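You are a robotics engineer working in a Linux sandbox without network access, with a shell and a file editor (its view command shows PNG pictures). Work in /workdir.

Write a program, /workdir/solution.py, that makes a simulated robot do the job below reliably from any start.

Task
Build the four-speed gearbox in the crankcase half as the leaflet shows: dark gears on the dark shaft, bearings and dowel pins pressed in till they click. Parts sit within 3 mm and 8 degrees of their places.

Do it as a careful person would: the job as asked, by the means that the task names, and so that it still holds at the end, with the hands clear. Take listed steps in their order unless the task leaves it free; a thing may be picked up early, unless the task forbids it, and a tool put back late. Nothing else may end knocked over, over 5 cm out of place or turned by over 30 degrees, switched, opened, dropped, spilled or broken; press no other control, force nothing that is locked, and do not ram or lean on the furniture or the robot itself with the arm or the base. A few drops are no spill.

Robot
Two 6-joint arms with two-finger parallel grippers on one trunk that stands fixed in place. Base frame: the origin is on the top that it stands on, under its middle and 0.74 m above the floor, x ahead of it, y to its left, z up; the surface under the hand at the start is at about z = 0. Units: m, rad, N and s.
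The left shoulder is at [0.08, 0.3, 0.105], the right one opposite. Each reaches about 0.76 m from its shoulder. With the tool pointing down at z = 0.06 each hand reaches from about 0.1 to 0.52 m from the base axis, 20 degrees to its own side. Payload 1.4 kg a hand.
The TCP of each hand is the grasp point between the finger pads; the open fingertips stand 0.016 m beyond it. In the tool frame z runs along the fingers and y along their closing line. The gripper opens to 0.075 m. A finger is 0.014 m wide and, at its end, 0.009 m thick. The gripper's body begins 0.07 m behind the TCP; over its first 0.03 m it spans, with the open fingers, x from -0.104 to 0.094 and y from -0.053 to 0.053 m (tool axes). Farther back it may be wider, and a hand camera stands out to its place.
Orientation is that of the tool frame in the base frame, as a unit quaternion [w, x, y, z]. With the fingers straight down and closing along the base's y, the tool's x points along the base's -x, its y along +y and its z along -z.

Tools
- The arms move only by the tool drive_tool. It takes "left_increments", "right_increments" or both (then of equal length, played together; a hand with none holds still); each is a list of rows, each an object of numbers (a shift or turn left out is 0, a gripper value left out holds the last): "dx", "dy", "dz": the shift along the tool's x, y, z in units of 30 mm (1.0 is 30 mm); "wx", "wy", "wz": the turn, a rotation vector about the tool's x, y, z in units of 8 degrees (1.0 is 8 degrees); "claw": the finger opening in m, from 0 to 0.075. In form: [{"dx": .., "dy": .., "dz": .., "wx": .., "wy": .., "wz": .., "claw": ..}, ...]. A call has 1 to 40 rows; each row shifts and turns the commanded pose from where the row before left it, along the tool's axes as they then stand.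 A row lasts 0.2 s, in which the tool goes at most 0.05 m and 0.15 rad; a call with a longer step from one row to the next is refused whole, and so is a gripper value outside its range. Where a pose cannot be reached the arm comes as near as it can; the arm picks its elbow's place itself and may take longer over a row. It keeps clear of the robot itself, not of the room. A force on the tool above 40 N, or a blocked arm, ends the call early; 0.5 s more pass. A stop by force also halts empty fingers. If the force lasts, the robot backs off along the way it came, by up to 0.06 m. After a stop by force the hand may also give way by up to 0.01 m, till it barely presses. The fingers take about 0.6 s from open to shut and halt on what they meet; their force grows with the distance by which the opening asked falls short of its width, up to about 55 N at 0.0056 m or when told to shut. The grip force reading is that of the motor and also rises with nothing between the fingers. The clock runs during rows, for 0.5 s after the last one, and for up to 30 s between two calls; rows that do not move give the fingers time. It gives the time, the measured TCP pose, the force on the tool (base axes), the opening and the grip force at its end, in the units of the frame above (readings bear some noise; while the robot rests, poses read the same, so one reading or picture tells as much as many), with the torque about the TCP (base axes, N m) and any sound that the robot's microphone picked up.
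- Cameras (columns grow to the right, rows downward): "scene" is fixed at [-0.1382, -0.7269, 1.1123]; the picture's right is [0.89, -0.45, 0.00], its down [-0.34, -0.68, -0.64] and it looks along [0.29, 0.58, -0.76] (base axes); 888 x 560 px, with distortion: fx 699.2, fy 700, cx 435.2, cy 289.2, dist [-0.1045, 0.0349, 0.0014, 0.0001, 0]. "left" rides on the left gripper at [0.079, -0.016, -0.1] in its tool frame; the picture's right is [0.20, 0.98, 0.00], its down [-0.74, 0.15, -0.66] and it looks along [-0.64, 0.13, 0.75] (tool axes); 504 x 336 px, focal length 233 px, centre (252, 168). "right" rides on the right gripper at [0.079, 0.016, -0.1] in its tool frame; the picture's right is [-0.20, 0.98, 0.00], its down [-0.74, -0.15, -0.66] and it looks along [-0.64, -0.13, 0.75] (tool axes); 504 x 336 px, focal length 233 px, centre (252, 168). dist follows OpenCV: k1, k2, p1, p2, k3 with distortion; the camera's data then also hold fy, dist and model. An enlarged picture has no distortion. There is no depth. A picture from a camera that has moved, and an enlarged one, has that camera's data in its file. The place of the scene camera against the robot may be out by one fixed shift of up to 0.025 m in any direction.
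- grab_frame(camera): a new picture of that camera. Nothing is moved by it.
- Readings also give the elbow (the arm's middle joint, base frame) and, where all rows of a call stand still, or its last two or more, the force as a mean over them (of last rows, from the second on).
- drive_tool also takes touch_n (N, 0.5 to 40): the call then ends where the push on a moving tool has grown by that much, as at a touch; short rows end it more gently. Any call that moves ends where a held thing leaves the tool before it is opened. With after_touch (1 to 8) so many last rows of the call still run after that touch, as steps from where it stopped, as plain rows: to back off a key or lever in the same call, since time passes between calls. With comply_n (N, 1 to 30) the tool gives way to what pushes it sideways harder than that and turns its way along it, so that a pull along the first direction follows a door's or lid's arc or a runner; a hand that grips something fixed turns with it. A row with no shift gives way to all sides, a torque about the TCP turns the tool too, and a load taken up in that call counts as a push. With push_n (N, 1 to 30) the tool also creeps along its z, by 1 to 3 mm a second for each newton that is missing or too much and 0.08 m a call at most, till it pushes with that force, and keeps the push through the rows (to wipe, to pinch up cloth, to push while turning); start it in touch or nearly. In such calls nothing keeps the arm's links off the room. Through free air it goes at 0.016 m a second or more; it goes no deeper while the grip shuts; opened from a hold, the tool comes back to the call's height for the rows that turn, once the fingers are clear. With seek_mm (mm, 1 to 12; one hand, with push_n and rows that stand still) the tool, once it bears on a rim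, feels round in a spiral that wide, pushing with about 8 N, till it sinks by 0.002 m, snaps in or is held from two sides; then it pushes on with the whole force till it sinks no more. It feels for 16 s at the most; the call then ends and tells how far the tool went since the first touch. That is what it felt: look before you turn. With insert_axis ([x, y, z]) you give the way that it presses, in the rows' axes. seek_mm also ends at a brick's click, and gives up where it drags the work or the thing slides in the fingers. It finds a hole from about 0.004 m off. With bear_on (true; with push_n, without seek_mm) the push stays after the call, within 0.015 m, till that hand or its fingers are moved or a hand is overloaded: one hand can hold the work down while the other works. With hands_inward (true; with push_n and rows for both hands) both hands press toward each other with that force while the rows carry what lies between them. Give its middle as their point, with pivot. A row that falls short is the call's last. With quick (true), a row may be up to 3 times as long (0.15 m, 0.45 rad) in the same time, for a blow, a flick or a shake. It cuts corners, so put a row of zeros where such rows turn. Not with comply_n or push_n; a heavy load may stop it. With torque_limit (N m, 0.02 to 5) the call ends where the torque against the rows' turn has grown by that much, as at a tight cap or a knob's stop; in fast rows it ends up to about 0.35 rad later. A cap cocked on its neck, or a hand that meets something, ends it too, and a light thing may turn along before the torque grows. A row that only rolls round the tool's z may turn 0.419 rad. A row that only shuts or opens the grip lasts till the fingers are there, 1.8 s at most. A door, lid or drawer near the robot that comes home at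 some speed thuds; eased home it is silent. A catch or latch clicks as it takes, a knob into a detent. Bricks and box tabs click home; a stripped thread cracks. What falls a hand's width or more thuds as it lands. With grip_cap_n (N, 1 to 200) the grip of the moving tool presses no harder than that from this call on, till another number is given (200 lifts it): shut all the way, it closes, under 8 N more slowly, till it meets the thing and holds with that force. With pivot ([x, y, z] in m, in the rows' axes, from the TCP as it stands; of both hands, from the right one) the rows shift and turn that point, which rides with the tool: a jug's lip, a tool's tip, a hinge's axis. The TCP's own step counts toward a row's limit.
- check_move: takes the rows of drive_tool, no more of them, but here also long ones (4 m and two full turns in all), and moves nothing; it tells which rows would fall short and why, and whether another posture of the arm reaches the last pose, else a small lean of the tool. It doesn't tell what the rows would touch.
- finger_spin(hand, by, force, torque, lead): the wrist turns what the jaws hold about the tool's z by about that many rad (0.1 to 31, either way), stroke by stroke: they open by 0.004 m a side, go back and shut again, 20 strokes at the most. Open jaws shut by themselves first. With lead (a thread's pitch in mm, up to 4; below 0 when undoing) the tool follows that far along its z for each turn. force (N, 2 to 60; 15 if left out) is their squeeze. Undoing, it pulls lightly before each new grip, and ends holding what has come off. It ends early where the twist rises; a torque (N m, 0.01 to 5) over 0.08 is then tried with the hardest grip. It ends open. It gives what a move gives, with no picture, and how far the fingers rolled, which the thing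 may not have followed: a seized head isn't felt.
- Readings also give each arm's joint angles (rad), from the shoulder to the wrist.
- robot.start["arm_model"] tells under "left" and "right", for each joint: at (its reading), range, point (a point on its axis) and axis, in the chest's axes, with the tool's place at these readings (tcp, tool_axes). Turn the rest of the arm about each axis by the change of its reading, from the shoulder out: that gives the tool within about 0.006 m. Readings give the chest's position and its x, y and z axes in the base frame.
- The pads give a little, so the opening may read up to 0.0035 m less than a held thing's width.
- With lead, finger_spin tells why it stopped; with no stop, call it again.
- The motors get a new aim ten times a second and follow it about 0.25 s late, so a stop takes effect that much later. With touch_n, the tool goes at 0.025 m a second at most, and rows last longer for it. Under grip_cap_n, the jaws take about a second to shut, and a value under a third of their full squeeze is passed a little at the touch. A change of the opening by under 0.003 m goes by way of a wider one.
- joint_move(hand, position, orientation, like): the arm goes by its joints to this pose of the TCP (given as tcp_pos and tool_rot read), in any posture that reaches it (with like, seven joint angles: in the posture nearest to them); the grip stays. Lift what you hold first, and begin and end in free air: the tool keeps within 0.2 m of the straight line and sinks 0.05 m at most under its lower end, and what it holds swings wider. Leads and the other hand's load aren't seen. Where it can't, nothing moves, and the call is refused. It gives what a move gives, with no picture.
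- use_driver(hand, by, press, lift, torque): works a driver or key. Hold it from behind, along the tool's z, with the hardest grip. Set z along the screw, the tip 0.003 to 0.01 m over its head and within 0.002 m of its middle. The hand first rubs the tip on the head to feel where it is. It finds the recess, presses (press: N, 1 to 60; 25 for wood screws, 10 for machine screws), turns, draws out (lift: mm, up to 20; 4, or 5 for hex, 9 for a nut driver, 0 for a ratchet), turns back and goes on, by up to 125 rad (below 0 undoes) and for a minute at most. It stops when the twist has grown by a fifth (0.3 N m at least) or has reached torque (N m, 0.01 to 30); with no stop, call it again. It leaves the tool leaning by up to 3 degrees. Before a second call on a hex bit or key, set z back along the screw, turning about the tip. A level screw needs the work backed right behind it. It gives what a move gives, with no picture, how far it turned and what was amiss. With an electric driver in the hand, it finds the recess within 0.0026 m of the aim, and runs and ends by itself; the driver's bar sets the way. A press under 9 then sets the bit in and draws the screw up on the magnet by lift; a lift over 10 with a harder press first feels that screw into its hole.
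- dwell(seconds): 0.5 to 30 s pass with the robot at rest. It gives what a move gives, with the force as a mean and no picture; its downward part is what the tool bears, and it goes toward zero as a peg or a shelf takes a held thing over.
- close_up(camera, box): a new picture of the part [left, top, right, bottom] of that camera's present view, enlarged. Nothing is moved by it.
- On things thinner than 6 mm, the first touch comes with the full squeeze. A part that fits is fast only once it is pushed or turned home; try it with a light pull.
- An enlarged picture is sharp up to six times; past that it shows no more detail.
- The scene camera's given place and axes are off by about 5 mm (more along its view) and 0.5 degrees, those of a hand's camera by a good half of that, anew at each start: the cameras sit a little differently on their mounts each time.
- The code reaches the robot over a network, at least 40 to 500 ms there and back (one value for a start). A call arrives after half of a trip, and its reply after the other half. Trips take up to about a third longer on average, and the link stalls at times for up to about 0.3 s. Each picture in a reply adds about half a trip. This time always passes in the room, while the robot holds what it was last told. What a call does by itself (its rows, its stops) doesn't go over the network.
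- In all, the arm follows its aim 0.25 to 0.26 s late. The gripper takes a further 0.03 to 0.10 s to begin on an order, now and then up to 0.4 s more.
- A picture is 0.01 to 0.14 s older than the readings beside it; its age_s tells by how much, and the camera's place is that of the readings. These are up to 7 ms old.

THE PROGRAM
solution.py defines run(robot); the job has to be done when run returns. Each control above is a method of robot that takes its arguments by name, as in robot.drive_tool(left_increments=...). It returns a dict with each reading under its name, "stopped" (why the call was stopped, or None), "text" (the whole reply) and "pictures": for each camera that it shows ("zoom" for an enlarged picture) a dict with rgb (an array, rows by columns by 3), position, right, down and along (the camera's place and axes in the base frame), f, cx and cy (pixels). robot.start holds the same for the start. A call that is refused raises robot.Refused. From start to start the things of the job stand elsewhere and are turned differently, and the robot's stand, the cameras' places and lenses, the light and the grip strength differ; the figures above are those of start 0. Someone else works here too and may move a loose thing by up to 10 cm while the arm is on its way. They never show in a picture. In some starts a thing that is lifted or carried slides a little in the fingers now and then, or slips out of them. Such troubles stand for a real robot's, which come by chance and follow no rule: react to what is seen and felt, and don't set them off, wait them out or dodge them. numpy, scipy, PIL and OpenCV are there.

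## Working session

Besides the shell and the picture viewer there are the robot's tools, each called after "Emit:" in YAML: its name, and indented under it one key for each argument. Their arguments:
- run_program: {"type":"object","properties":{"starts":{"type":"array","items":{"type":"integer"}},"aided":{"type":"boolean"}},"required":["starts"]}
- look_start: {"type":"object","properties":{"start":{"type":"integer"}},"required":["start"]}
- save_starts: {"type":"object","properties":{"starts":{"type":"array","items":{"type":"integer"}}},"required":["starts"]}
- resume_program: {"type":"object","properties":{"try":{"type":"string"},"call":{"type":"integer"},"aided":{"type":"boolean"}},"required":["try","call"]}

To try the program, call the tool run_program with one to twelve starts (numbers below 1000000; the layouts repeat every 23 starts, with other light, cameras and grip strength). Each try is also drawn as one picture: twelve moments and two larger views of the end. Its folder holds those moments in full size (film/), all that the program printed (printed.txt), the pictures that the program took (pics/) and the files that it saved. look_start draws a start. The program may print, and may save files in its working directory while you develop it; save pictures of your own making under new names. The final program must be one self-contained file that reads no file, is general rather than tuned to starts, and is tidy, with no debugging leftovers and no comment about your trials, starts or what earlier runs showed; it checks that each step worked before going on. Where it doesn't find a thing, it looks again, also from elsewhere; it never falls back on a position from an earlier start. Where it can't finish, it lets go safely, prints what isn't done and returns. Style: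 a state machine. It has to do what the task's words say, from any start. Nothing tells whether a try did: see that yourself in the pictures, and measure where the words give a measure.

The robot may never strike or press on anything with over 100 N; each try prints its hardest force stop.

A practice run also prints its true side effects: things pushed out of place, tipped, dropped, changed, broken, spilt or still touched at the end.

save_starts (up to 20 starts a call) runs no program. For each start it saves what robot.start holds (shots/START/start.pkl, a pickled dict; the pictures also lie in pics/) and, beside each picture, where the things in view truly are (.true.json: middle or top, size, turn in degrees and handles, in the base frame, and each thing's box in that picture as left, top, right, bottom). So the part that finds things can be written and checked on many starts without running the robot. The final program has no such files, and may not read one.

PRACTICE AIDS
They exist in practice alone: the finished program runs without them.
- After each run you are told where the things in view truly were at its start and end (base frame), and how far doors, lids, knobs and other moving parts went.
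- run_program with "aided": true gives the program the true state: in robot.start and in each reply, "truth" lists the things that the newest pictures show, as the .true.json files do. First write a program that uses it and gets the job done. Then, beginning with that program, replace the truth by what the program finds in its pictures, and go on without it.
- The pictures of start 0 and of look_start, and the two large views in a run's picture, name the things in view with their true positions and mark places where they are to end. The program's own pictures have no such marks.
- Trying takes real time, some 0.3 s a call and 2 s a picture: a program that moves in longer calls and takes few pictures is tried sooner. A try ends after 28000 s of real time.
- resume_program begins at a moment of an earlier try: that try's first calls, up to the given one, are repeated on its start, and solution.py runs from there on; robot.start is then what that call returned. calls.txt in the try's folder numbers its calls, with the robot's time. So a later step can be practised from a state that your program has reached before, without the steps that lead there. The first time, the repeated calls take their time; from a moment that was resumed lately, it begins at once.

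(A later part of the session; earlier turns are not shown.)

```bash
cd /workdir; for r in 012 014 015 020 022; do python3 dev/pins.py $r dowel; done > /tmp/pins.txt; grep -o "b[0-9]*!" /tmp/pins.txt | sort | uniq -c; grep "b16" /tmp/pins.txt | cut -c1-330; for r in 012 014 015 020 022; do python3 dev/pins.py $r bearing; done | grep -o "b[0-9]*!" | sort | uniq -c; cat dev/pins.py
```

```text
     55 b10!
      1 b16!
      1 b17!
start7  522 near r t15.0 H(5.7,28.1,-13.1) H(3.8,31.9,-16.) H(3.6,32.5,-16.7) L[-1.5 0.5 -2.9|3.7] h7.1 b10 b16 b22 b27 h-3.4 PRESS L[-0.9 0.8 0.7|1.5] b10!
start16  662 near r t15.0 H(4.4,29.4,-13.7) H(2.8,32.9,-16.2) H(2.5,33.6,-17.1) L[-1.1 -0.3 -2.5|4.7] h7.5 b10 b16 b22 b27 h-2.1 PRESS L[0.1 1.5 0.7|0.6] b10!
start18  636 far r t-5.0 H(-3.5,32.5,3.2) H(-4.2,33.9,2.7) L[-1. 1.5 -6.6|0.8] h3.4 b10 b16 b22 b27 h1.9 PRESS L[-0.5 2. -1.7|-0.2] b10 b16 b22 b27
start21  811 far r t20.0 H(6.2,32.6,-21.1) H(6.1,32.8,-21.1) L[-1.2 -1.1 -3.2|3.7] h6.8 b10 b16! h-2.4
start22  599 near l t15.0 H(5.6,28.5,-13.7) H(4.2,31.3,-15.1) H(3.6,32.8,-17.4) L[-0.6 -1.1 -3.3|3.6] h6.7 b10 b16 b22 b27 h6.9 PRESS L[-0.4 0.8 1.3|0.2] b10 b16 b22 b27 PRESS L[-0.9 0.3 -1.2|0.5] b10 b16 b22 b27 PRESS L[-0.6 -0. -0.9|0.2] b10 b16 b22 b27
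start22  706 far l t-5.0 H(-2.2,31.4,4.) H(-3.,33.4,2.3) L[-1.6 0.8 -5.2|-0.9] h4.8 b10 b16 b22 b27 h5.0 PRESS L[-1.1 1.4 -1.3|-1.4] b10 b16 b22 b27 PRESS L[-0.5 1.4 -1.6|-0.9] b10 b16 b22 b27 PRESS L[0.2 -0.1 0.5|0.5] b10 b16 b22 b27
start35  786 near l t15.0 H(3.2,32.1,-16.1) H(2.8,32.9,-16.7) L[-1.1 -0. -3.5|2.2] h6.5 b10 b16 b22 b27 h6.9 PRESS L[-1. 1. 0.5|0.9] b10 b16 b22 b27 PRESS L[-0.9 -0.3 1.1|-0.3] b10 b16 b22 b27 PRESS L[-0.2 -0.4 1.2|-0.1] b10 b16 b22 b27
start51  859 near l t25.0 H(9.9,31.1,-25.) H(9.9,31.1,-25.) L[-0.6 -0.3 -4.1|3.] h5.9 b10 b16 b22 b27 h3.3 PRESS L[-1.1 1.8 -1.9|0.] b10 b16 b22 b27
start51  946 near l t34.0 H(14.3,30.5,-31.2) H(14.3,30.5,-31.2) L[-0. -0.6 -2.3|4.3] L[1.7 -1.1 6.4|-0.4] h16.4 L[-0.7 -0.4 -2.9|4.6] h7.1 b10 b16 b22 b27 h-1.1 PRESS L[-0.4 1.3 1.3|0.9] b10!
     96 b10!
import sys,re,glob
for f in sorted(glob.glob(f'/workdir/runs/{sys.argv[1]}_start*/log.txt')):
    on=False;out=''
    for l in open(f):
        if 'CHOOSE (' in l:
            if out: print(out)
            on=sys.argv[2] in l; out=f.split('/')[3][4:]+' '+l[:5]+re.search(r"', '(\w+)",l).group(1) if on else ''
        if 'INSPECT' in l and on: print(out); out=''; on=False
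        if not on: continue
        if m:=re.search(r'plan (\w+).*tilt (\S+)',l): out+=f' {m.group(1)[0]} t{m.group(2)}'
        if m:=re.search(r'hold \[(.*?)\] \[(.*?)\] w (\S+)',l): v=m.group(1).split(); out+=f' H({v[0]},{v[2]},{m.group(2).split()[0]})'
        if m:=re.search(r'lower \[(.*?)\].*F \[(.*?)\]',l): out+=f' L[{" ".join(m.group(1).split())}|{m.group(2).split()[2]}]'
        if m:=re.search(r'height (\S+)',l): out+=f' h{m.group(1)}'
        if m:=re.search(r'bear (\d+).*(True|False)',l): out+=f' b{m.group(1)}{"!" if m.group(2)=="True" else ""}'
        if re.search(r' PRESS',l): out+=' PRESS'
        if 'EXC' in l: out+=' EXC'
    if out: print(out)
```

```bash
cd /workdir; f=runs/022_start68/log.txt; awk '$1>=646 && $1<=720' $f | grep -v "detect.*s $\|rival\|fit Case" | cut -c1-150 | head -60; f=runs/022_start48/log.txt; awk '$1>=673 && $1<=702' $f | grep -v "detect.*s $\|rival\|fit Case" | cut -c1-150 | head -60;
```

```text
 646 1445.2   fit dowel pin q0.50 n107 d [-0.4 -0.1  1.2] [ 1.4  0.7 -2.4] at [334.5 206.7  42.2] z [1.5 0.2]
 646 1445.2    
 646 1445.2 CHOOSE ('dowel pin', 'far pin')
 647 1465.7   plan right  cost 9.6 tilt 20.0 spin -0.0 from [ 582.7 -240.9] 
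 647 1465.7 APPROACH 
 650 1471.8   fit dowel pin q0.73 n113 d [-0.6  0.1  3.9] [-0.3  0.6 -9.2] at [ 582.1 -240.8    3.9] z [0.5 0.3]
 651 1471.8    
 651 1471.8 GRASP 
 652 1474.1   centre True 0 [1.2 0.1] h -1.7
 654 1475.5   fit dowel pin q0.54 n111 d [-1.6 -2.4  2. ] [-0.2 -0.   4.6] at [ 584.5 -243.9    2. ] z [-0.   0.2]
 661 1484.6   centre False 7 [-0.3  0.9] h -1.1
 664 1487.5   fit dowel pin q0.74 n54 d [-1.   0.3  2.6] [-0.3  1.9 -6.7] at [ 585.2 -244.2   25.1] z [2.2 0.1]
 664 1487.5   hold [ 5.8 -0.3 29.6] [-19.6  -1.1] w 8.5 
 664 1487.5 CARRY 
 664 1487.5   route 25 [ 29  42  44  44  44  44  44  47  80 107 143 100  73]
 667 1495.2   fit dowel pin q0.81 n56 d [-1.8 -2.2  2.3] [-0.1  0.1  3. ] at [414.9  46.   77.6] z [-0.3 -0.1]
 668 1498.5   hold [ 5.7 -0.4 29.5] [-19.6  -1.1] w 8.5 short 3.7 spin 60.4
 668 1498.5 ALIGN 
 670 1500.9   centre True 2 [ 1.2 -1.1] h -2.3
 675 1506.5   centre True 4 [-0.4 -0.5] h -2.4
 675 1506.5 ENTER 
 676 1508.5   lower [ 0.3 -1.  -2. ] aim -7.0 F [-1.  -0.5 -0.1]
 677 1510.3   lower [ 0.1 -1.7 -4.9] aim -10.0 F [-3.  -2.3  1.7]
 677 1510.3   height 5.1
 677 1510.3 INSERT 
 678 1511.7   contact line miss [-0.9  0.8  4.5] F [3.3 2.1 2.3]
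 679 1513.5   lower [0.7 1.6 4.7] aim 5.5 F [ 0.4  1.2 -0.5]
 679 1513.5   height 14.7
 679 1513.5 ALIGN 
 679 1513.5   centre True 0 [1.1 0.6] h -0.8
 681 1513.5   fit dowel pin q0.72 n55 d [-1.8 -2.2  1.9] [-0.5  1.2 12.5] at [414.7  48.9  57.4] z [-0.9  0.2]
 682 1516.3   centre True 1 [-0.3 -0.3] h -1.1
 682 1516.3 ENTER 
 683 1518.3   lower [-1.5 -0.1 -2.9] aim -7.0 F [-0.2 -0.9  0.6]
 683 1518.3   height 7.1
 683 1518.3 INSERT 
 684 1519.7   contact line miss [0.6 0.1 3.5] F [-0.8  0.1  3.2]
 685 1521.7   lower [1.2 1.7 4.9] aim 5.5 F [ 0.   0.5 -1.1]
 685 1521.7   height 14.9
 685 1521.7 ALIGN 
 686 1522.9   centre True 1 [-1.   1.3] h -1.8
 688 1522.9   fit dowel pin q0.67 n56 d [-2.2 -2.8  2.3] [-0.1  0.9 14. ] at [412.4  46.2  57.6] z [-0.1  0.1]
 690 1527.1   centre True 2 [ 0.2 -0.1] h -0.8
 690 1527.1 ENTER 
 691 1529.1   lower [-0.5 -0.3 -4.3] aim -7.0 F [-1.7 -2.5  1. ]
 691 1529.1   height 5.7
 691 1529.1 INSERT 
 692 1530.3   contact line miss [-1.9  0.1  3.6] F [0.8 1.4 7.2]
 693 1532.3   lower [-1.3  1.6  3.8] aim 5.5 F [ 0.9  0.1 -0.8]
 694 1533.8   height 32.7
 694 1533.8 CARRY 
 697 1535.5   fit dowel pin q0.81 n56 d [-1.8 -2.3  2.2] [-0.3  0.1 -0.3] at [414.2  47.7  77.7] z [-0.3 -0.1]
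 698 1538.8   hold [ 5.7 -0.4 29.5] [-19.6  -1.1] w 8.5 short 3.8 spin 60.4
 698 1538.8 ALIGN 
 698 1538.8   centre True 0 [-1.4  0.3] h -0.4
 700 1538.8   fit dowel pin q0.63 n56 d [-1.8 -2.4  2. ] [-0.7  1.2 15.6] at [414.4  47.8  57.7] z [-0.1  1.3]
 705 1546.4   centre True 5 [-0.6  0.2] h -1.3
 705 1546.4 ENTER 
 706 1548.4   lower [-0.6 -1.2 -4.5] aim -7.0 F [-1.4 -1.5  1.8]
 706 1548.4   height 5.5
 673 1408.6   fit dowel pin q0.57 n100 d [ 0.  -0.   0.1] [ 1.2  2.3 -3.5] at [ 351.6 -212.1   41.1] z [2.5 0.4]
 673 1408.6    
 673 1408.6 CHOOSE ('dowel pin', 'far pin')
 673 1408.6   plan right  cost 13.5 tilt -22.0 spin -144.0 from [ 574.8 -497.4] 
 673 1408.6 APPROACH 
 676 1428.9   fit dowel pin q0.60 n117 d [ 2.8  0.2 -2.9] [-0.2 -1.6 11.3] at [ 577.6 -497.2   -2.9] z [-1.5 -0.5]
 677 1428.9    
 677 1428.9 GRASP 
 678 1431.5   centre True 0 [0.5 0.8] h 0.8
 680 1433.0   fit dowel pin q0.58 n117 d [-0.7 -0.   0.5] [0.4 0.  3.7] at [ 577.  -497.2    0.5] z [ 0.3 -0.3]
 682 1436.1   centre True 2 [-0.3 -0.7] h -0.9
 685 1439.1   fit dowel pin q0.53 n43 d [ 0.   0.5 -2.3] [-0.6 -1.5 -0.1] at [ 577.2 -496.2   11.3] z [-0.9 -0.6]
 685 1439.1   fit dowel pin q0.53 n44 d [-0.1  0.4 -2.8] [-0.8 -1.5  2.5] at [ 577.1 -496.3   10.8] z [-1.  -0.6]
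 685 1439.1   hold [-6.9  0.3 29.7] [20.9 -0.5] w 7.8 
 685 1439.1 CARRY 
 685 1439.1   route 17 [ 22  39  63  88 113 122 122 122 122 122 122 122 132 125 102  83  73]
 688 1445.3   fit dowel pin q0.50 n83 d [ 2.5  3.8 -2.5] [  3.    4.  -14.6] at [ 435.6 -367.1   72. ] z [4.3 2.3]
 688 1445.3   fit dowel pin q0.57 n71 d [ 2.   5.4 -2.7] [ 6.   4.6 -4.6] at [ 435.1 -365.6   71.8] z [7.1 2.1]
 688 1445.3   hold [-10.1   1.   45.6] [20.9 -0.5] w 7.8 short 0.0 spin -107.8
 688 1445.3 CARRY 
 691 1449.2   fit dowel pin q0.34 n112 d [ 1.1  4.8 -0. ] [2.  1.8 4.8] at [ 434.7 -363.6   73.5] z [2.4 1.1]
 691 1449.2   fit dowel pin q0.32 n48 d [-6.1 -8.8  3.4] [ 1.6 11.6 -3.4] at [ 427.5 -377.2   76.9] z [ 5.6 10.1]
 691 1449.2   EXC Unseen('the part in the fingers') ['carry:2332', 'sight_held:1959']
 691 1449.2 RECOVER 
 694 1455.4 CARRY 
 694 1455.4   hold [-10.1   1.   45.6] [20.9 -0.5] w 7.8 short 0.0 spin -107.8
 694 1455.4 SET_DOWN 
 694 1455.4   route 28 [110 133 135 131 102  89  86  56  29  29  29  29  29  29]
 696 1463.1   fit dowel pin q0.63 n41 d [ 3.2 -3.4  5.1] [  0.7  -4.3 -25.5] at [183.1 -15.9  24.2] z [ 3.9 -1.9]
 698 1468.0   contact line miss [0.3 1.6 4. ] F [ 0.7 -1.2  3.9]
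 701 1472.3 CHOOSE ('dowel pin', 'far pin')
 701 1472.3   plan right  cost 9.2 tilt 10.0 spin 48.0 from [180.3 -10.6] 
 701 1472.3 APPROACH 
```

```bash
cd /workdir; ls; wc -l src/*.py; diff -r src src_022 && echo same
```

```text
__pycache__
dev
pics
runs
shots
solution.py
src
src_014
src_015
src_017
src_019
src_022
src_old
start0
   105 src/a_geometry.py
   123 src/b_shapes.py
   229 src/c_vision.py
   242 src/d_parts.py
   373 src/e_arm.py
   276 src/f_planner.py
   200 src/g_choice.py
   258 src/h_search.py
   182 src/i_hand.py
   584 src/j_job.py
  2572 total
same
```

```bash
cd /workdir; sed -n 1,420p src/j_job.py
```

```text
# ---------------------------------------------------------------- the job

class State(Enum):
    SURVEY = auto()
    SEARCH = auto()
    CHOOSE = auto()
    APPROACH = auto()
    GRASP = auto()
    CARRY = auto()
    ALIGN = auto()
    ENTER = auto()
    INSERT = auto()
    RELEASE = auto()
    PRESS = auto()
    CHECK = auto()
    SET_DOWN = auto()
    INSPECT = auto()
    STRAIGHTEN = auto()
    RESEAT = auto()
    RECOVER = auto()
    RETIRE = auto()
    DONE = auto()


class Job:
    """The state machine: each state is a method that returns the next state."""
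    FOLDED = (-0.6, -0.3, 1.1, 1.5)
    OUT_OF_VIEW = [(-1.8, 0.12, 1.4, 1.25), FOLDED, (0.4, 0.12, 1.4, 1.25)]
    TAPS = [radius * MM * np.array([np.cos(2.4 * tap), np.sin(2.4 * tap), 0])
            for tap, radius in enumerate([0, 0, 1.2, 1.4, 1.6, 1.8, 2.0, 2.3, 2.6, 2.9, 3.2, 3.5])]
    PATIENCE = 14

    def __init__(self, robot):
        self.robot, self.bench = robot, Bench()
        self.hands = self.bench.arms = [Hand(robot, name, self.bench) for name in ("left", "right")]
        self.lookout = Lookout(robot, self.bench)
        self.steps, self.placed, self.refuted, self.loosened, self.faults = leaflet_steps(), [], [], [], []
        self.hand = self.plan = self.goal = self.unseen = self.askew = self.broken_off = None
        self.tries = self.taps = self.setbacks = self.presses = 0
        self.lost, self.short, self.sure = {}, 0.0, False

    def run(self):
        state = State.SURVEY
        while state is not State.DONE:
            try:
                state = getattr(self, state.name.lower())()
            except (Interrupted, self.robot.Refused):
                self.tries += 1
                self.broken_off = self.broken_off if state is State.RECOVER else state
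                state = State.RECOVER if self.tries < 2 * self.PATIENCE else State.DONE
        for fault in [f"{step.kind} ({step.hole}) is not in place" for step in self.steps] + self.faults:
            print(f"Not done: {fault}.")

    @property
    def step(self):
        return self.steps[0]

    # ---- the two arms

    def park(self, posture=FOLDED):
        """Brings both arms to a posture well above the bench."""
        joints = np.array([*posture, np.pi / 2, 0])
        for hand in sorted(self.hands, key=lambda hand: hand is not self.hand):
            if np.abs(hand.joints - joints).max() > 0.1:
                self.hand = hand
                hand.travel(joints)
        self.hand = None

    def use(self, hand):
        """Makes this the working hand; on its first use it takes its bearings from the case."""
        if hand is not self.hand:
            self.park()
            self.hand = hand
        if hand.calibration.learnt_at is None:
            hand.overlook(apply(self.bench.case, CASE.middle))
            hand.find_fingers()
            hand.sight_case(0.05)
            hand.sight_case()

    # ---- finding things

    def wanted(self):
        return [step.kind for step in self.steps]

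    def missing(self, strict=False):
        """The kinds of which too few are known; strictly, a lost part counts only where it is seen convincingly."""
        found = [part.name for part in self.bench.loose if convincing(part) or not (strict and part.name in self.lost)]
        return [name for name in KINDS if found.count(name) < self.wanted().count(name)]

    def doubted(self, find):
        """Whether closer looks have twice refuted such a find."""
        return sum(find.name == part.name and np.linalg.norm(find.place - part.place) < 0.01 for part in self.refuted) > 1

    def take_stock(self, finds):
        """Adds finds to the loose parts, keeping as many of each kind as are still wanted."""
        bench, finds = self.bench, [find for find in finds if not self.doubted(find)]
        if all(name in self.missing() for name in IN_HOLDER):
            pair = paired([find for find in finds if find.in_holder])
            finds = [find for find in finds if not find.in_holder] + pair
            if pair:
                along = about(2, heading(pair[1].place - pair[0].place))
                bench.holder = pose(pair[0].place) @ along @ pose([0.082, -0.012, 0])
        finds = [find for find in finds if not any(
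            part.in_holder and np.linalg.norm(find.place - part.place) < 0.02 for part in bench.loose)]
        parts = distinct(bench.loose + finds)
        bench.loose = [part for name in KINDS
                       for part in [part for part in parts if part.name == name][:self.wanted().count(name)]]

    def from_hand(self, middle, turn=0.0):
        """Takes the nearer hand over a place; gives that hand and the place."""
        self.use(min(self.hands, key=lambda hand: np.linalg.norm(middle - hand.foot[:3, 3]) - 0.12 * (hand is self.hand)))
        try:
            self.hand.overlook(middle, turn)
        except Interrupted:
            self.hand.anchor()
        return self.hand, [middle]

    def rounds(self):
        """Ever wider rounds of looks, each a camera and the places that it looks at: where the part was lost and into
        the case, from the scene camera, and from the hands at whatever has not been seen yet."""
        case, clue = apply(self.bench.case, CASE.middle) * [1, 1, 0], self.lost.get(self.step.kind)
        places = grid((0.06, case[1] - 0.45), (0.62, case[1] + 0.42))[::5, ::5].reshape(-1, 3)
        self.unseen = places = places[self.bench.room(places) > 5 * MM]
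        clues = [] if clue is None else [clue, case] if np.linalg.norm(clue - case) < 0.25 else [clue]
        for middle, turn in product(clues, (0, 0.9, -0.9)):
            yield self.from_hand(middle, turn)
        for posture in self.OUT_OF_VIEW:
            self.park(posture)
            yield self.lookout, self.lookout.tiles()
        for turn in (0, 0.6):
            middle = case
            while len(self.unseen) > 2:
                gains = (np.linalg.norm(self.unseen - self.unseen[:, None], axis=-1) < 0.11).sum(1)
                middle = self.unseen[np.argmax(gains / (0.5 + np.linalg.norm(self.unseen - middle, axis=1)))]
                self.unseen = self.unseen[np.linalg.norm(self.unseen - middle, axis=1) > 0.05]
                yield self.from_hand(middle, turn)
            self.unseen = places

    def survey(self):
        """Finds the case and the card, with the arms swung out of the scene camera's way."""
        for posture in self.OUT_OF_VIEW:
            self.park(posture)
            if self.lookout.find_case() and self.lookout.find_card():
                return State.SEARCH
        return State.RETIRE if self.bench.card is None else State.SEARCH

    def scan(self, camera, middle):
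        """The missing parts that a camera shows round a place."""
        def look(points):
            view = camera.look(points)
            view.blockers += self.bench.fixed_blockers()
            return view
        view, unseen = look(box(pose(middle), camera.SPAN, 0.04)), self.unseen
        self.unseen = unseen[~(view.sees(unseen) & view.sees(unseen + 0.02 * UP) & (np.abs(unseen - middle).max(1) < 0.17))]
        hunted = {name for name, clue in self.lost.items()
                  if camera is not self.lookout and clue is not None and np.linalg.norm(clue - middle) < 0.25}
        return detect(look, view, grid(middle - 0.18, middle + 0.18), self.bench, self.missing(strict=True),
                      set(self.wanted()), set(self.lost), hunted)

    def search(self):
        """Looks for the parts that are not yet known: at first for all of them, later for those that are needed next."""
        first = self.unseen is None
        if not first:
            self.lost.setdefault(self.step.kind, None)
        for number, (camera, middles) in enumerate(self.rounds()):
            self.take_stock([find for middle in middles for find in self.scan(camera, middle)])
            missing = self.missing(strict=number < 5)
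            if not missing or not (first or self.step.kind in missing):
                break
            self.lost = {name: None for name in missing if KINDS[name].shape.height > 0.05} | self.lost
        return State.CHOOSE if first or self.candidates() else State.RETIRE

    def refute(self, part, place):
        """Forgets a part that is not as it seemed to be."""
        self.bench.loose = [other for other in self.bench.loose
                            if other is not part and not (part.in_holder and other.in_holder)]
        self.refuted.append(Part(part.name, pose(place)))
        self.lost[part.name] = place

    def candidates(self):
        return [part for part in self.bench.loose if part.name == self.step.kind]

    # ---- fetching a part

    def choose(self):
        """Picks the part, the hand and the hold for the next step."""
        if not self.steps:
            return State.INSPECT
        self.tries += 1
        if self.tries > self.PATIENCE:
            return State.RETIRE
        if not self.candidates():
            return State.SEARCH
        self.plan = self.clearing() or plan_step(self.bench, self.step, self.candidates(), self.hand)
        if self.plan.cost > HOPELESS:
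            if not self.unbar():
                self.refute(self.plan.part, self.plan.part.place)
            return State.CHOOSE
        self.use(self.plan.hand)
        return State.APPROACH

    def clearing(self):
        """Before the first shaft goes in: a plan to move a loose part away that the gearbox would hem in, if any."""
        if self.step.kind == "main shaft" and self.tries < 5:
            for step, part in hemmed_in(self.bench, self.steps):
                plan = plan_step(self.bench, step, [part], self.hand, early=True)
                if plan.cost < HOPELESS:
                    return plan
        return None

    def unbar(self):
        """Forgets which tool poses have failed; tells whether there were any."""
        barred = any(hand.barred for hand in self.hands)
        for hand in self.hands:
            hand.barred = []
        return barred

    def approach(self):
        """Goes above the part and makes sure that it is there and of the right kind."""
        hand, part = self.hand, self.plan.part
        hand.anchor()
        hand.travel(hand.joints_for(raised(self.plan.pick, pick_rise(part))), pick_opening(part.kind))
        place = part.place
        view = hand.sight_loose(part, first=True)
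        others = [] if view is None else [examine(view, rival) for rival in rivals(view, part, set(self.wanted()))]
        others = [other for other in others if other.evidence > 1.1 * part.evidence]
        if view is None or others:
            self.refute(part, place)
            self.take_stock(others)
            return State.SEARCH if part.name in self.missing() else State.CHOOSE
        if np.linalg.norm(part.place - place) > 0.015:
            return State.CHOOSE
        if not hand.reaches(self.plan.pick):
            raise Interrupted("the robot would be in its own way")
        return State.GRASP

    def grasp(self):
        """Brings the fingers round the part, grips it and lifts it."""
        hand, plan, part = self.hand, self.plan, self.plan.part
        tips, rise = TIP * UP, pick_rise(part) - 0.014
        hand.line(raised(plan.pick, rise))
        hand.centre(tips, apply(raised(plan.pick, rise), tips), 0, (1.5 * MM, 4 * MM))
        hand.line(raised(plan.pick, 4 * MM), stride=0.007)
        if hand.could_see(part) and hand.sight_loose(part, first=False) is None:
            if part.propped:
                self.refute(part, part.place)
            raise Unseen("the part between the fingers")
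        hand.centre(tips, apply(plan.pick, tips), 0, (1 * MM, 0.8 * MM))
        hand.grip(0)
        if not -4.5 * MM < hand.opening - part.kind.width < (4.5 if part.shape.teeth else 1.5) * MM:
            raise Interrupted("the grip is not the part's width")
        self.bench.loose.remove(part)
        self.goal, self.taps, self.setbacks = None, 0, 0
        hand.take(part)
        hand.rise(LOOK_RISE)
        with suppress(Unseen):
            hand.sight_held()
        return State.CARRY if plan.stop is None else State.SET_DOWN

    def set_down(self):
        """Puts the held part on a free place on the bench, to be gripped anew."""
        hand, part = self.hand, self.hand.part
        options = []
        for stop in [self.plan.stop or part, *stops_for(self.bench, part)]:
            rating = rate_loose(hand, stop, hand.hold[None], part, 0.1)
            costs = rating.cost[0] + 30 * (rating.short[0] > drop_allowed(stop)) + 5 * (stop is not self.plan.stop)
            options += zip(costs, rating.frames, rating.short[0])
        _, self.goal, short = min(options, key=lambda option: option[0])
        hand.travel(hand.joints_for(self.tool_at(short + LOOK_RISE)))
        with suppress(Unseen):
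            hand.sight_held()
        hand.line(self.tool_at(short + 4 * MM), stride=6 * MM)
        hand.line(self.tool_at(short - 3 * MM), stride=2 * MM, free=False)
        part.frame = Part(part.name, self.goal).resting(hand.part_with().frame)
        self.bench.loose.append(part)
        hand.let_go(pick_rise(part))
        return State.CHOOSE

    # ---- building it in

    def tool_at(self, height, centre=None):
        """The tool frame that has the held part this high above its goal, and over another centre if one is given."""
        frame = raised(self.goal, height)
        if centre is not None:
            frame[:2, 3] = centre[:2]
        return frame @ inverse(self.hand.hold)

    def height(self):
        """How far the held part's foot is above its goal."""
        return (self.hand.tool @ self.hand.carried - self.goal)[2, 3]

    def shaft(self, hole):
        return next(part for part in self.bench.built if part.name == hole + " shaft")

    def mouth(self):
        """The middle of the hole's rim or of the shaft's end."""
        if self.step.threaded:
            shaft = self.shaft(self.step.hole)
            return apply(shaft.frame, shaft.shape.height * UP)
        return apply(self.goal, self.step.depth * UP)

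    def lookout_frame(self):
        """Where the hand stops above the mouth: aside, so as to see a shaft's end or to keep off tall neighbours."""
        hand, frame = self.hand, self.tool_at(self.step.depth + LOOK_RISE)
        if self.step.threaded:
            away = unit((self.mouth() - (frame @ hand.mount)[:3, 3]) * [1, 1, 0])
            shifts = np.outer([1, 0.5, 0], away * (hand.part.shape.radius - 8 * MM))
        else:
            shifts = np.vstack([np.zeros(3), circle(0.01, 0, np.inf)[0]])
        frames = np.array([pose(shift) @ frame for shift in shifts])
        clear = np.minimum(clearance(self.bench, frames, hand.balls()), 8 * MM if self.step.threaded else 0.02)
        return frames[np.argmax(clear + np.minimum(joint_room(hand.joints_for(frames)), 0.02))]

    def carry(self):
        """Takes the part above its place, and measures the case, the hold and the shaft anew."""
        hand, step, hold = self.hand, self.step, self.hand.hold
        rating = rate_step(hand, step, hold[None], 1.5 * MM)
        turning = 0 if self.goal is None else np.linalg.norm(rating.frames - self.goal, axis=(1, 2))
        spin = np.argmin(rating.cost[0] + 2 * turning)
        if rating.cost[0, spin] > HOPELESS:
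            return State.SET_DOWN
        self.goal, self.short = rating.frames[spin], rating.short[0, spin]
        hand.travel(hand.joints_for(self.lookout_frame()))
        if not hand.sight_case():
            raise Unseen("the case")
        view = hand.sight_held(box(pose(self.mouth()), 0.012, -0.02))
        if np.linalg.norm(twist_between(hold, hand.hold) * np.repeat([1, 0.04], 3)) > 3 * MM and self.tries < self.PATIENCE:
            self.tries += 1
            return State.CARRY
        if step.threaded:
            measure_lean(view, self.shaft(step.hole), self.shaft(step.hole).frame)
        if np.linalg.norm((apply(hand.tool, hand.hold[:3, 3]) - self.mouth())[:2]) > 5 * MM:
            hand.line(self.tool_at(step.depth + LOOK_RISE - 5 * MM, self.mouth()))
        hand.line(self.tool_at(step.depth + HOVER, self.mouth()), stride=6 * MM)
        return State.ALIGN

    def align(self):
        """Brings the held part over the mouth; after a miss it aims a little to one side."""
        hand, target = self.hand, self.mouth() + self.TAPS[self.taps]
        hand.centre(hand.hold[:3, 3], target, HOVER, (1.5 * MM, 2.5 * MM))
        for look in range(3):
            if not hand.sight_case():
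                raise Unseen("the case")
            if look == 0 and self.taps:
                hand.sight_held()
            before = hand.tool
            hand.centre(hand.hold[:3, 3], target, HOVER, (0.6 * MM, 2.5 * MM))
            if np.linalg.norm(twist_between(before, hand.tool)[:3]) < 2 * MM:
                break
        return State.ENTER

    def enter(self):
        """Lowers the part gently and feels whether it goes in."""
        hand, step, foot, mouth = self.hand, self.step, self.hand.hold[:3, 3], self.mouth()
        entered = step.depth - np.clip(0.6 * (step.depth - self.short + MARGIN), 1.7 * MM, 2.5 * MM)
        hand.clicked = False
        for depth in (7 * MM, 10 * MM, 13 * MM):
            hand.lower(foot, mouth[2] - depth)
            if self.height() < entered:
                return State.INSERT
            if hand.force[2] > 4:
                break
        return self.back_off()

    def back_off(self):
        """Lifts a part off the rim that it has met, for another try."""
        hand = self.hand
        hand.lower(hand.hold[:3, 3], self.mouth()[2] + HOVER)
        self.taps += 1
        if self.taps == len(self.TAPS):
            raise Interrupted("the part does not enter")
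        if self.taps % 3 and not self.step.threaded:
            return State.ALIGN
        hand.rise(LOOK_RISE - HOVER)
        return State.CARRY

    def insert(self):
        """Takes the part down as far as the hand can follow it."""
        hand, step, slight = self.hand, self.step, self.hand.part.kind.slight
        if step.threaded:
            hand.line(self.tool_at(step.depth - 0.016, self.mouth()), stride=4 * MM, free=False)
        if step.pressed and self.short < 2 * MM:
            hand.press()
        elif slight or not step.pressed:
            hand.line(self.tool_at(self.short - 2 * MM * (self.short < MM or slight)), stride=5 * MM, free=False)
        if slight and not hand.clicked and self.height() > 4.5 * MM:
            return self.back_off()
        if not step.threaded and not step.pressed and self.height() > self.short + 3 * MM:
            hand.bear(10)
            hand.ease()
            if self.height() > self.short + 3 * MM:
                raise Interrupted("the shaft sticks")
        return State.RELEASE

    def count_as_built(self, part, sure):
        """Notes a part as in its place; sure tells that it was felt to go in and, if it is a pressed one, heard."""
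        part.frame = pose(self.goal[:3, 3], upright(part.frame)[:3, :3])
        self.bench.built.append(part)
        self.sure, self.presses = sure, 0

    def release(self):
        hand, step, below = self.hand, self.step, max(self.step.depth - self.height(), 0)
        self.count_as_built(hand.part_with(), hand.clicked or not step.pressed)
        hand.let_go(below + pick_rise(self.bench.built[-1]) - 8 * MM)
        return State.CHECK if self.sure else State.PRESS

    def fingers_on(self, part, seat, holds, opening, rise, penalties):
        """Takes the hand that is best for it above a part in the case; gives the tool frame for that part's seat."""
        sights = apply(self.bench.case, CASE.rim[0][::20])
        ratings = [rate(hand, seat, holds, opening, rise, sights, 3 * MM, part) for hand in self.hands]
        costs = np.array([rating.cost + penalties + 3 * (hand is not self.hand) for hand, rating in zip(self.hands, ratings)])
        which, hold, spin = np.unravel_index(np.argmin(costs), costs.shape)
        if not np.isfinite(costs.min()):
            raise Interrupted("there is no room for the hand")
        hand, frame = self.hands[which], ratings[which].frames[spin] @ inverse(holds[hold])
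        self.use(hand)
        hand.travel(hand.joints_for(raised(frame, rise)), opening)
        if not hand.sight_case():
            hand.barred.append(frame)
            raise Unseen("the case")
```

```bash
cd /workdir; sed -n 420,600p src/j_job.py
```

```text
            raise Unseen("the case")
        return frame

    def push_home(self, step, part, rise):
        """Presses on a part, which may sit up to rise above its home, with the fingertips."""
        opening, tips = 0.021 if step.threaded else 0.0 if part.kind.tall else 0.012, TIP * UP
        frame = self.fingers_on(part, self.bench.case @ step.spot, pressing_holds(part.kind), opening, rise + 0.012,
                                (TILTS[:, None] / (12 * DEG)) ** 2)
        hand = self.hand
        hand.clicked = False
        try:
            hand.line(raised(frame, rise), free=False)
            hand.centre(tips, apply(frame, tips), rise, (1 * MM, 2.5 * MM), free=False)
            if step.threaded:
                hand.line(frame, stride=5 * MM, free=False)
            else:
                hand.lower(tips, apply(frame, tips)[2])
            hand.press()
        finally:
            self.sure = self.sure or hand.clicked
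        hand.rise(rise + 5 * MM)

    def press(self):
        """Presses the part home."""
        part = self.bench.built[-1]
        self.presses += 1
        self.push_home(self.step, part, self.step.depth)
        self.hand.rise(0.02)
        self.hand.travel(self.hand.joints, pick_opening(part.kind))
        return State.CHECK

    def check(self):
        """Looks whether the part is home, if need be from other sides too."""
        hand, step, part = self.hand, self.step, self.bench.built[-1]
        clicked, seen = step.pressed and self.sure, None
        for turn in (None, 0.6, -0.6):
            if turn is not None:
                hand.overlook(part.place, turn)
            seen = hand.sight_built(part, step.depth) if hand.sight_case() else None
            if seen is not None or clicked:
                break
        if seen is None and not clicked and (part.kind.tall or not self.sure):
            self.lost[part.name] = self.bench.built.pop().place
            return State.SEARCH
        high = seen is not None and (seen - part.frame)[2, 3] > 3 * MM
        if not clicked and (high or step.pressed):
            if self.presses < 3:
                return State.PRESS
            if high:
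                return State.RETIRE
            self.faults.append(f"{step.kind} ({step.hole}) sits in place but was not heard to click")
        self.placed.append((self.steps.pop(0), part))
        self.tries, self.presses = 0, 0
        self.unbar()
        return State.CHOOSE

    # ---- finishing

    def inspect(self):
        """Looks whether the two stacks, the kick shaft and the drum still stand in their places, and straight."""
        self.use(self.hand or self.hands[0])
        hand, offsets = self.hand, []
        unseen = [(step, part) for step, part in self.placed if part.name in ("bronze bush", "kick shaft", "shift drum")]
        for turn in np.roll([0.5, -0.5, 0], self.presses + self.tries):
            if unseen:
                hand.overlook(apply(self.bench.case, CASE.middle), turn)
            for step, part in list(unseen) if unseen and hand.sight_case() else []:
                seen, seat = hand.sight_built(part, 0), self.bench.case @ step.spot
                if seen is not None:
                    unseen.remove((step, part))
                    offsets.append(((apply(seen, part.shape.middle) - seat[:3, 3]) * [1, 1, 0], part, seat))
        if not offsets:
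            raise Unseen("the gearbox")
        for step, part in unseen:
            if part.kind.tall:
                return self.redo(step, part)
        self.askew = max(offsets, key=lambda entry: np.linalg.norm(entry[0]))
        if np.linalg.norm(self.askew[0]) > (1.6 if self.presses < 3 else 2.6) * MM:
            if self.presses < 6:
                return State.STRAIGHTEN
            self.faults.append(f"{self.askew[1].name} stands askew")
        if not any(hand.popped for hand in self.hands) or self.presses >= 6:
            return State.RETIRE
        self.loosened = [(step, part) for step, part in self.placed if part.kind.tall]
        return State.RESEAT

    def redo(self, step, part):
        """Takes up a step again whose part has left its place."""
        self.placed.remove((step, part))
        self.bench.built.remove(part)
        self.steps.append(step)
        self.lost[part.name] = part.place
        return State.SEARCH

    def reseat(self):
        """After something was heard to pop out of its seat, presses the shafts and the pins home once more."""
        for hand in self.hands:
            hand.popped = False
        while self.loosened:
            self.push_home(*self.loosened.pop(0), 6 * MM)
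        self.presses += 1
        return State.INSPECT

    def straighten(self):
        """Grips a leaning part where it stands, brings it upright and lets go."""
        (offset, part, seat), tips = self.askew, TIP * UP
        self.presses += 1
        across = np.cos(heading(seat[:2, 0]) + SPINS - heading(offset)) ** 2
        aside = pose(offset * max(part.kind.grip / part.shape.middle[2], 1))
        frame = self.fingers_on(part, aside @ seat, holds_of(part), pick_opening(part.kind), pick_rise(part),
                                6 * across + ((TILTS[:, None] - 8 * DEG) / (18 * DEG)) ** 2)
        hand, rise = self.hand, pick_rise(part) - 0.014
        hand.line(raised(frame, rise))
        hand.centre(tips, apply(frame, tips), rise, (1.5 * MM, 4 * MM))
        hand.line(raised(frame, 2 * MM), stride=0.007)
        hand.sight_case()
        hand.grip(0)
        hand.line(inverse(aside) @ frame, stride=3 * MM, free=False)
        hand.centre(tips, apply(inverse(aside) @ frame, tips), 0, (0.6 * MM, 5 * MM), tries=3, free=False)
        hand.grip(pick_opening(part.kind))
        hand.rise(pick_rise(part))
        return State.INSPECT

    def recover(self):
        """Frees the hand after a move was broken off, and goes on from what it still holds."""
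        hand, state = self.hand, self.broken_off
        if hand is None:
            return State.SURVEY if self.bench.card is None else State.CHOOSE
        with suppress(Interrupted):
            hand.send([{}])
        slipped = hand.part is not None and not hand.holding
        if slipped:
            part = hand.part_with()
            if self.goal is not None and self.plan.stop is None and np.linalg.norm((part.frame - self.goal)[:2, 3]) < 8 * MM:
                self.count_as_built(part, False)
            else:
                self.lost[part.name] = part.place
        elif state in (State.APPROACH, State.GRASP) and hand.part is None:
            hand.barred.append(self.plan.pick)
        elif hand.holding and self.goal is not None:
            hand.barred.append(self.tool_at(0))
        if not hand.holding:
            hand.grip(hand.opening + 2 * RELEASE_PLAY if hand.opening > 4 * MM else 0.024)
        with suppress(Interrupted):
            hand.rise(0.03)
        hand.anchor()
        self.taps = 0
        if hand.holding:
            self.setbacks += 1
            return State.CARRY if self.plan.stop is None and self.setbacks < 3 else State.SET_DOWN
        if state is State.RETIRE or self.tries > self.PATIENCE:
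            return State.RETIRE
        if self.bench.card is None:
            return State.SURVEY
        if len(self.bench.built) > len(self.placed):
            return State.CHECK
        return State.SEARCH if slipped else State.RESEAT if self.loosened else State.CHOOSE

    def retire(self):
        self.park()
        return State.DONE


def run(robot):
    Job(robot).run()
```

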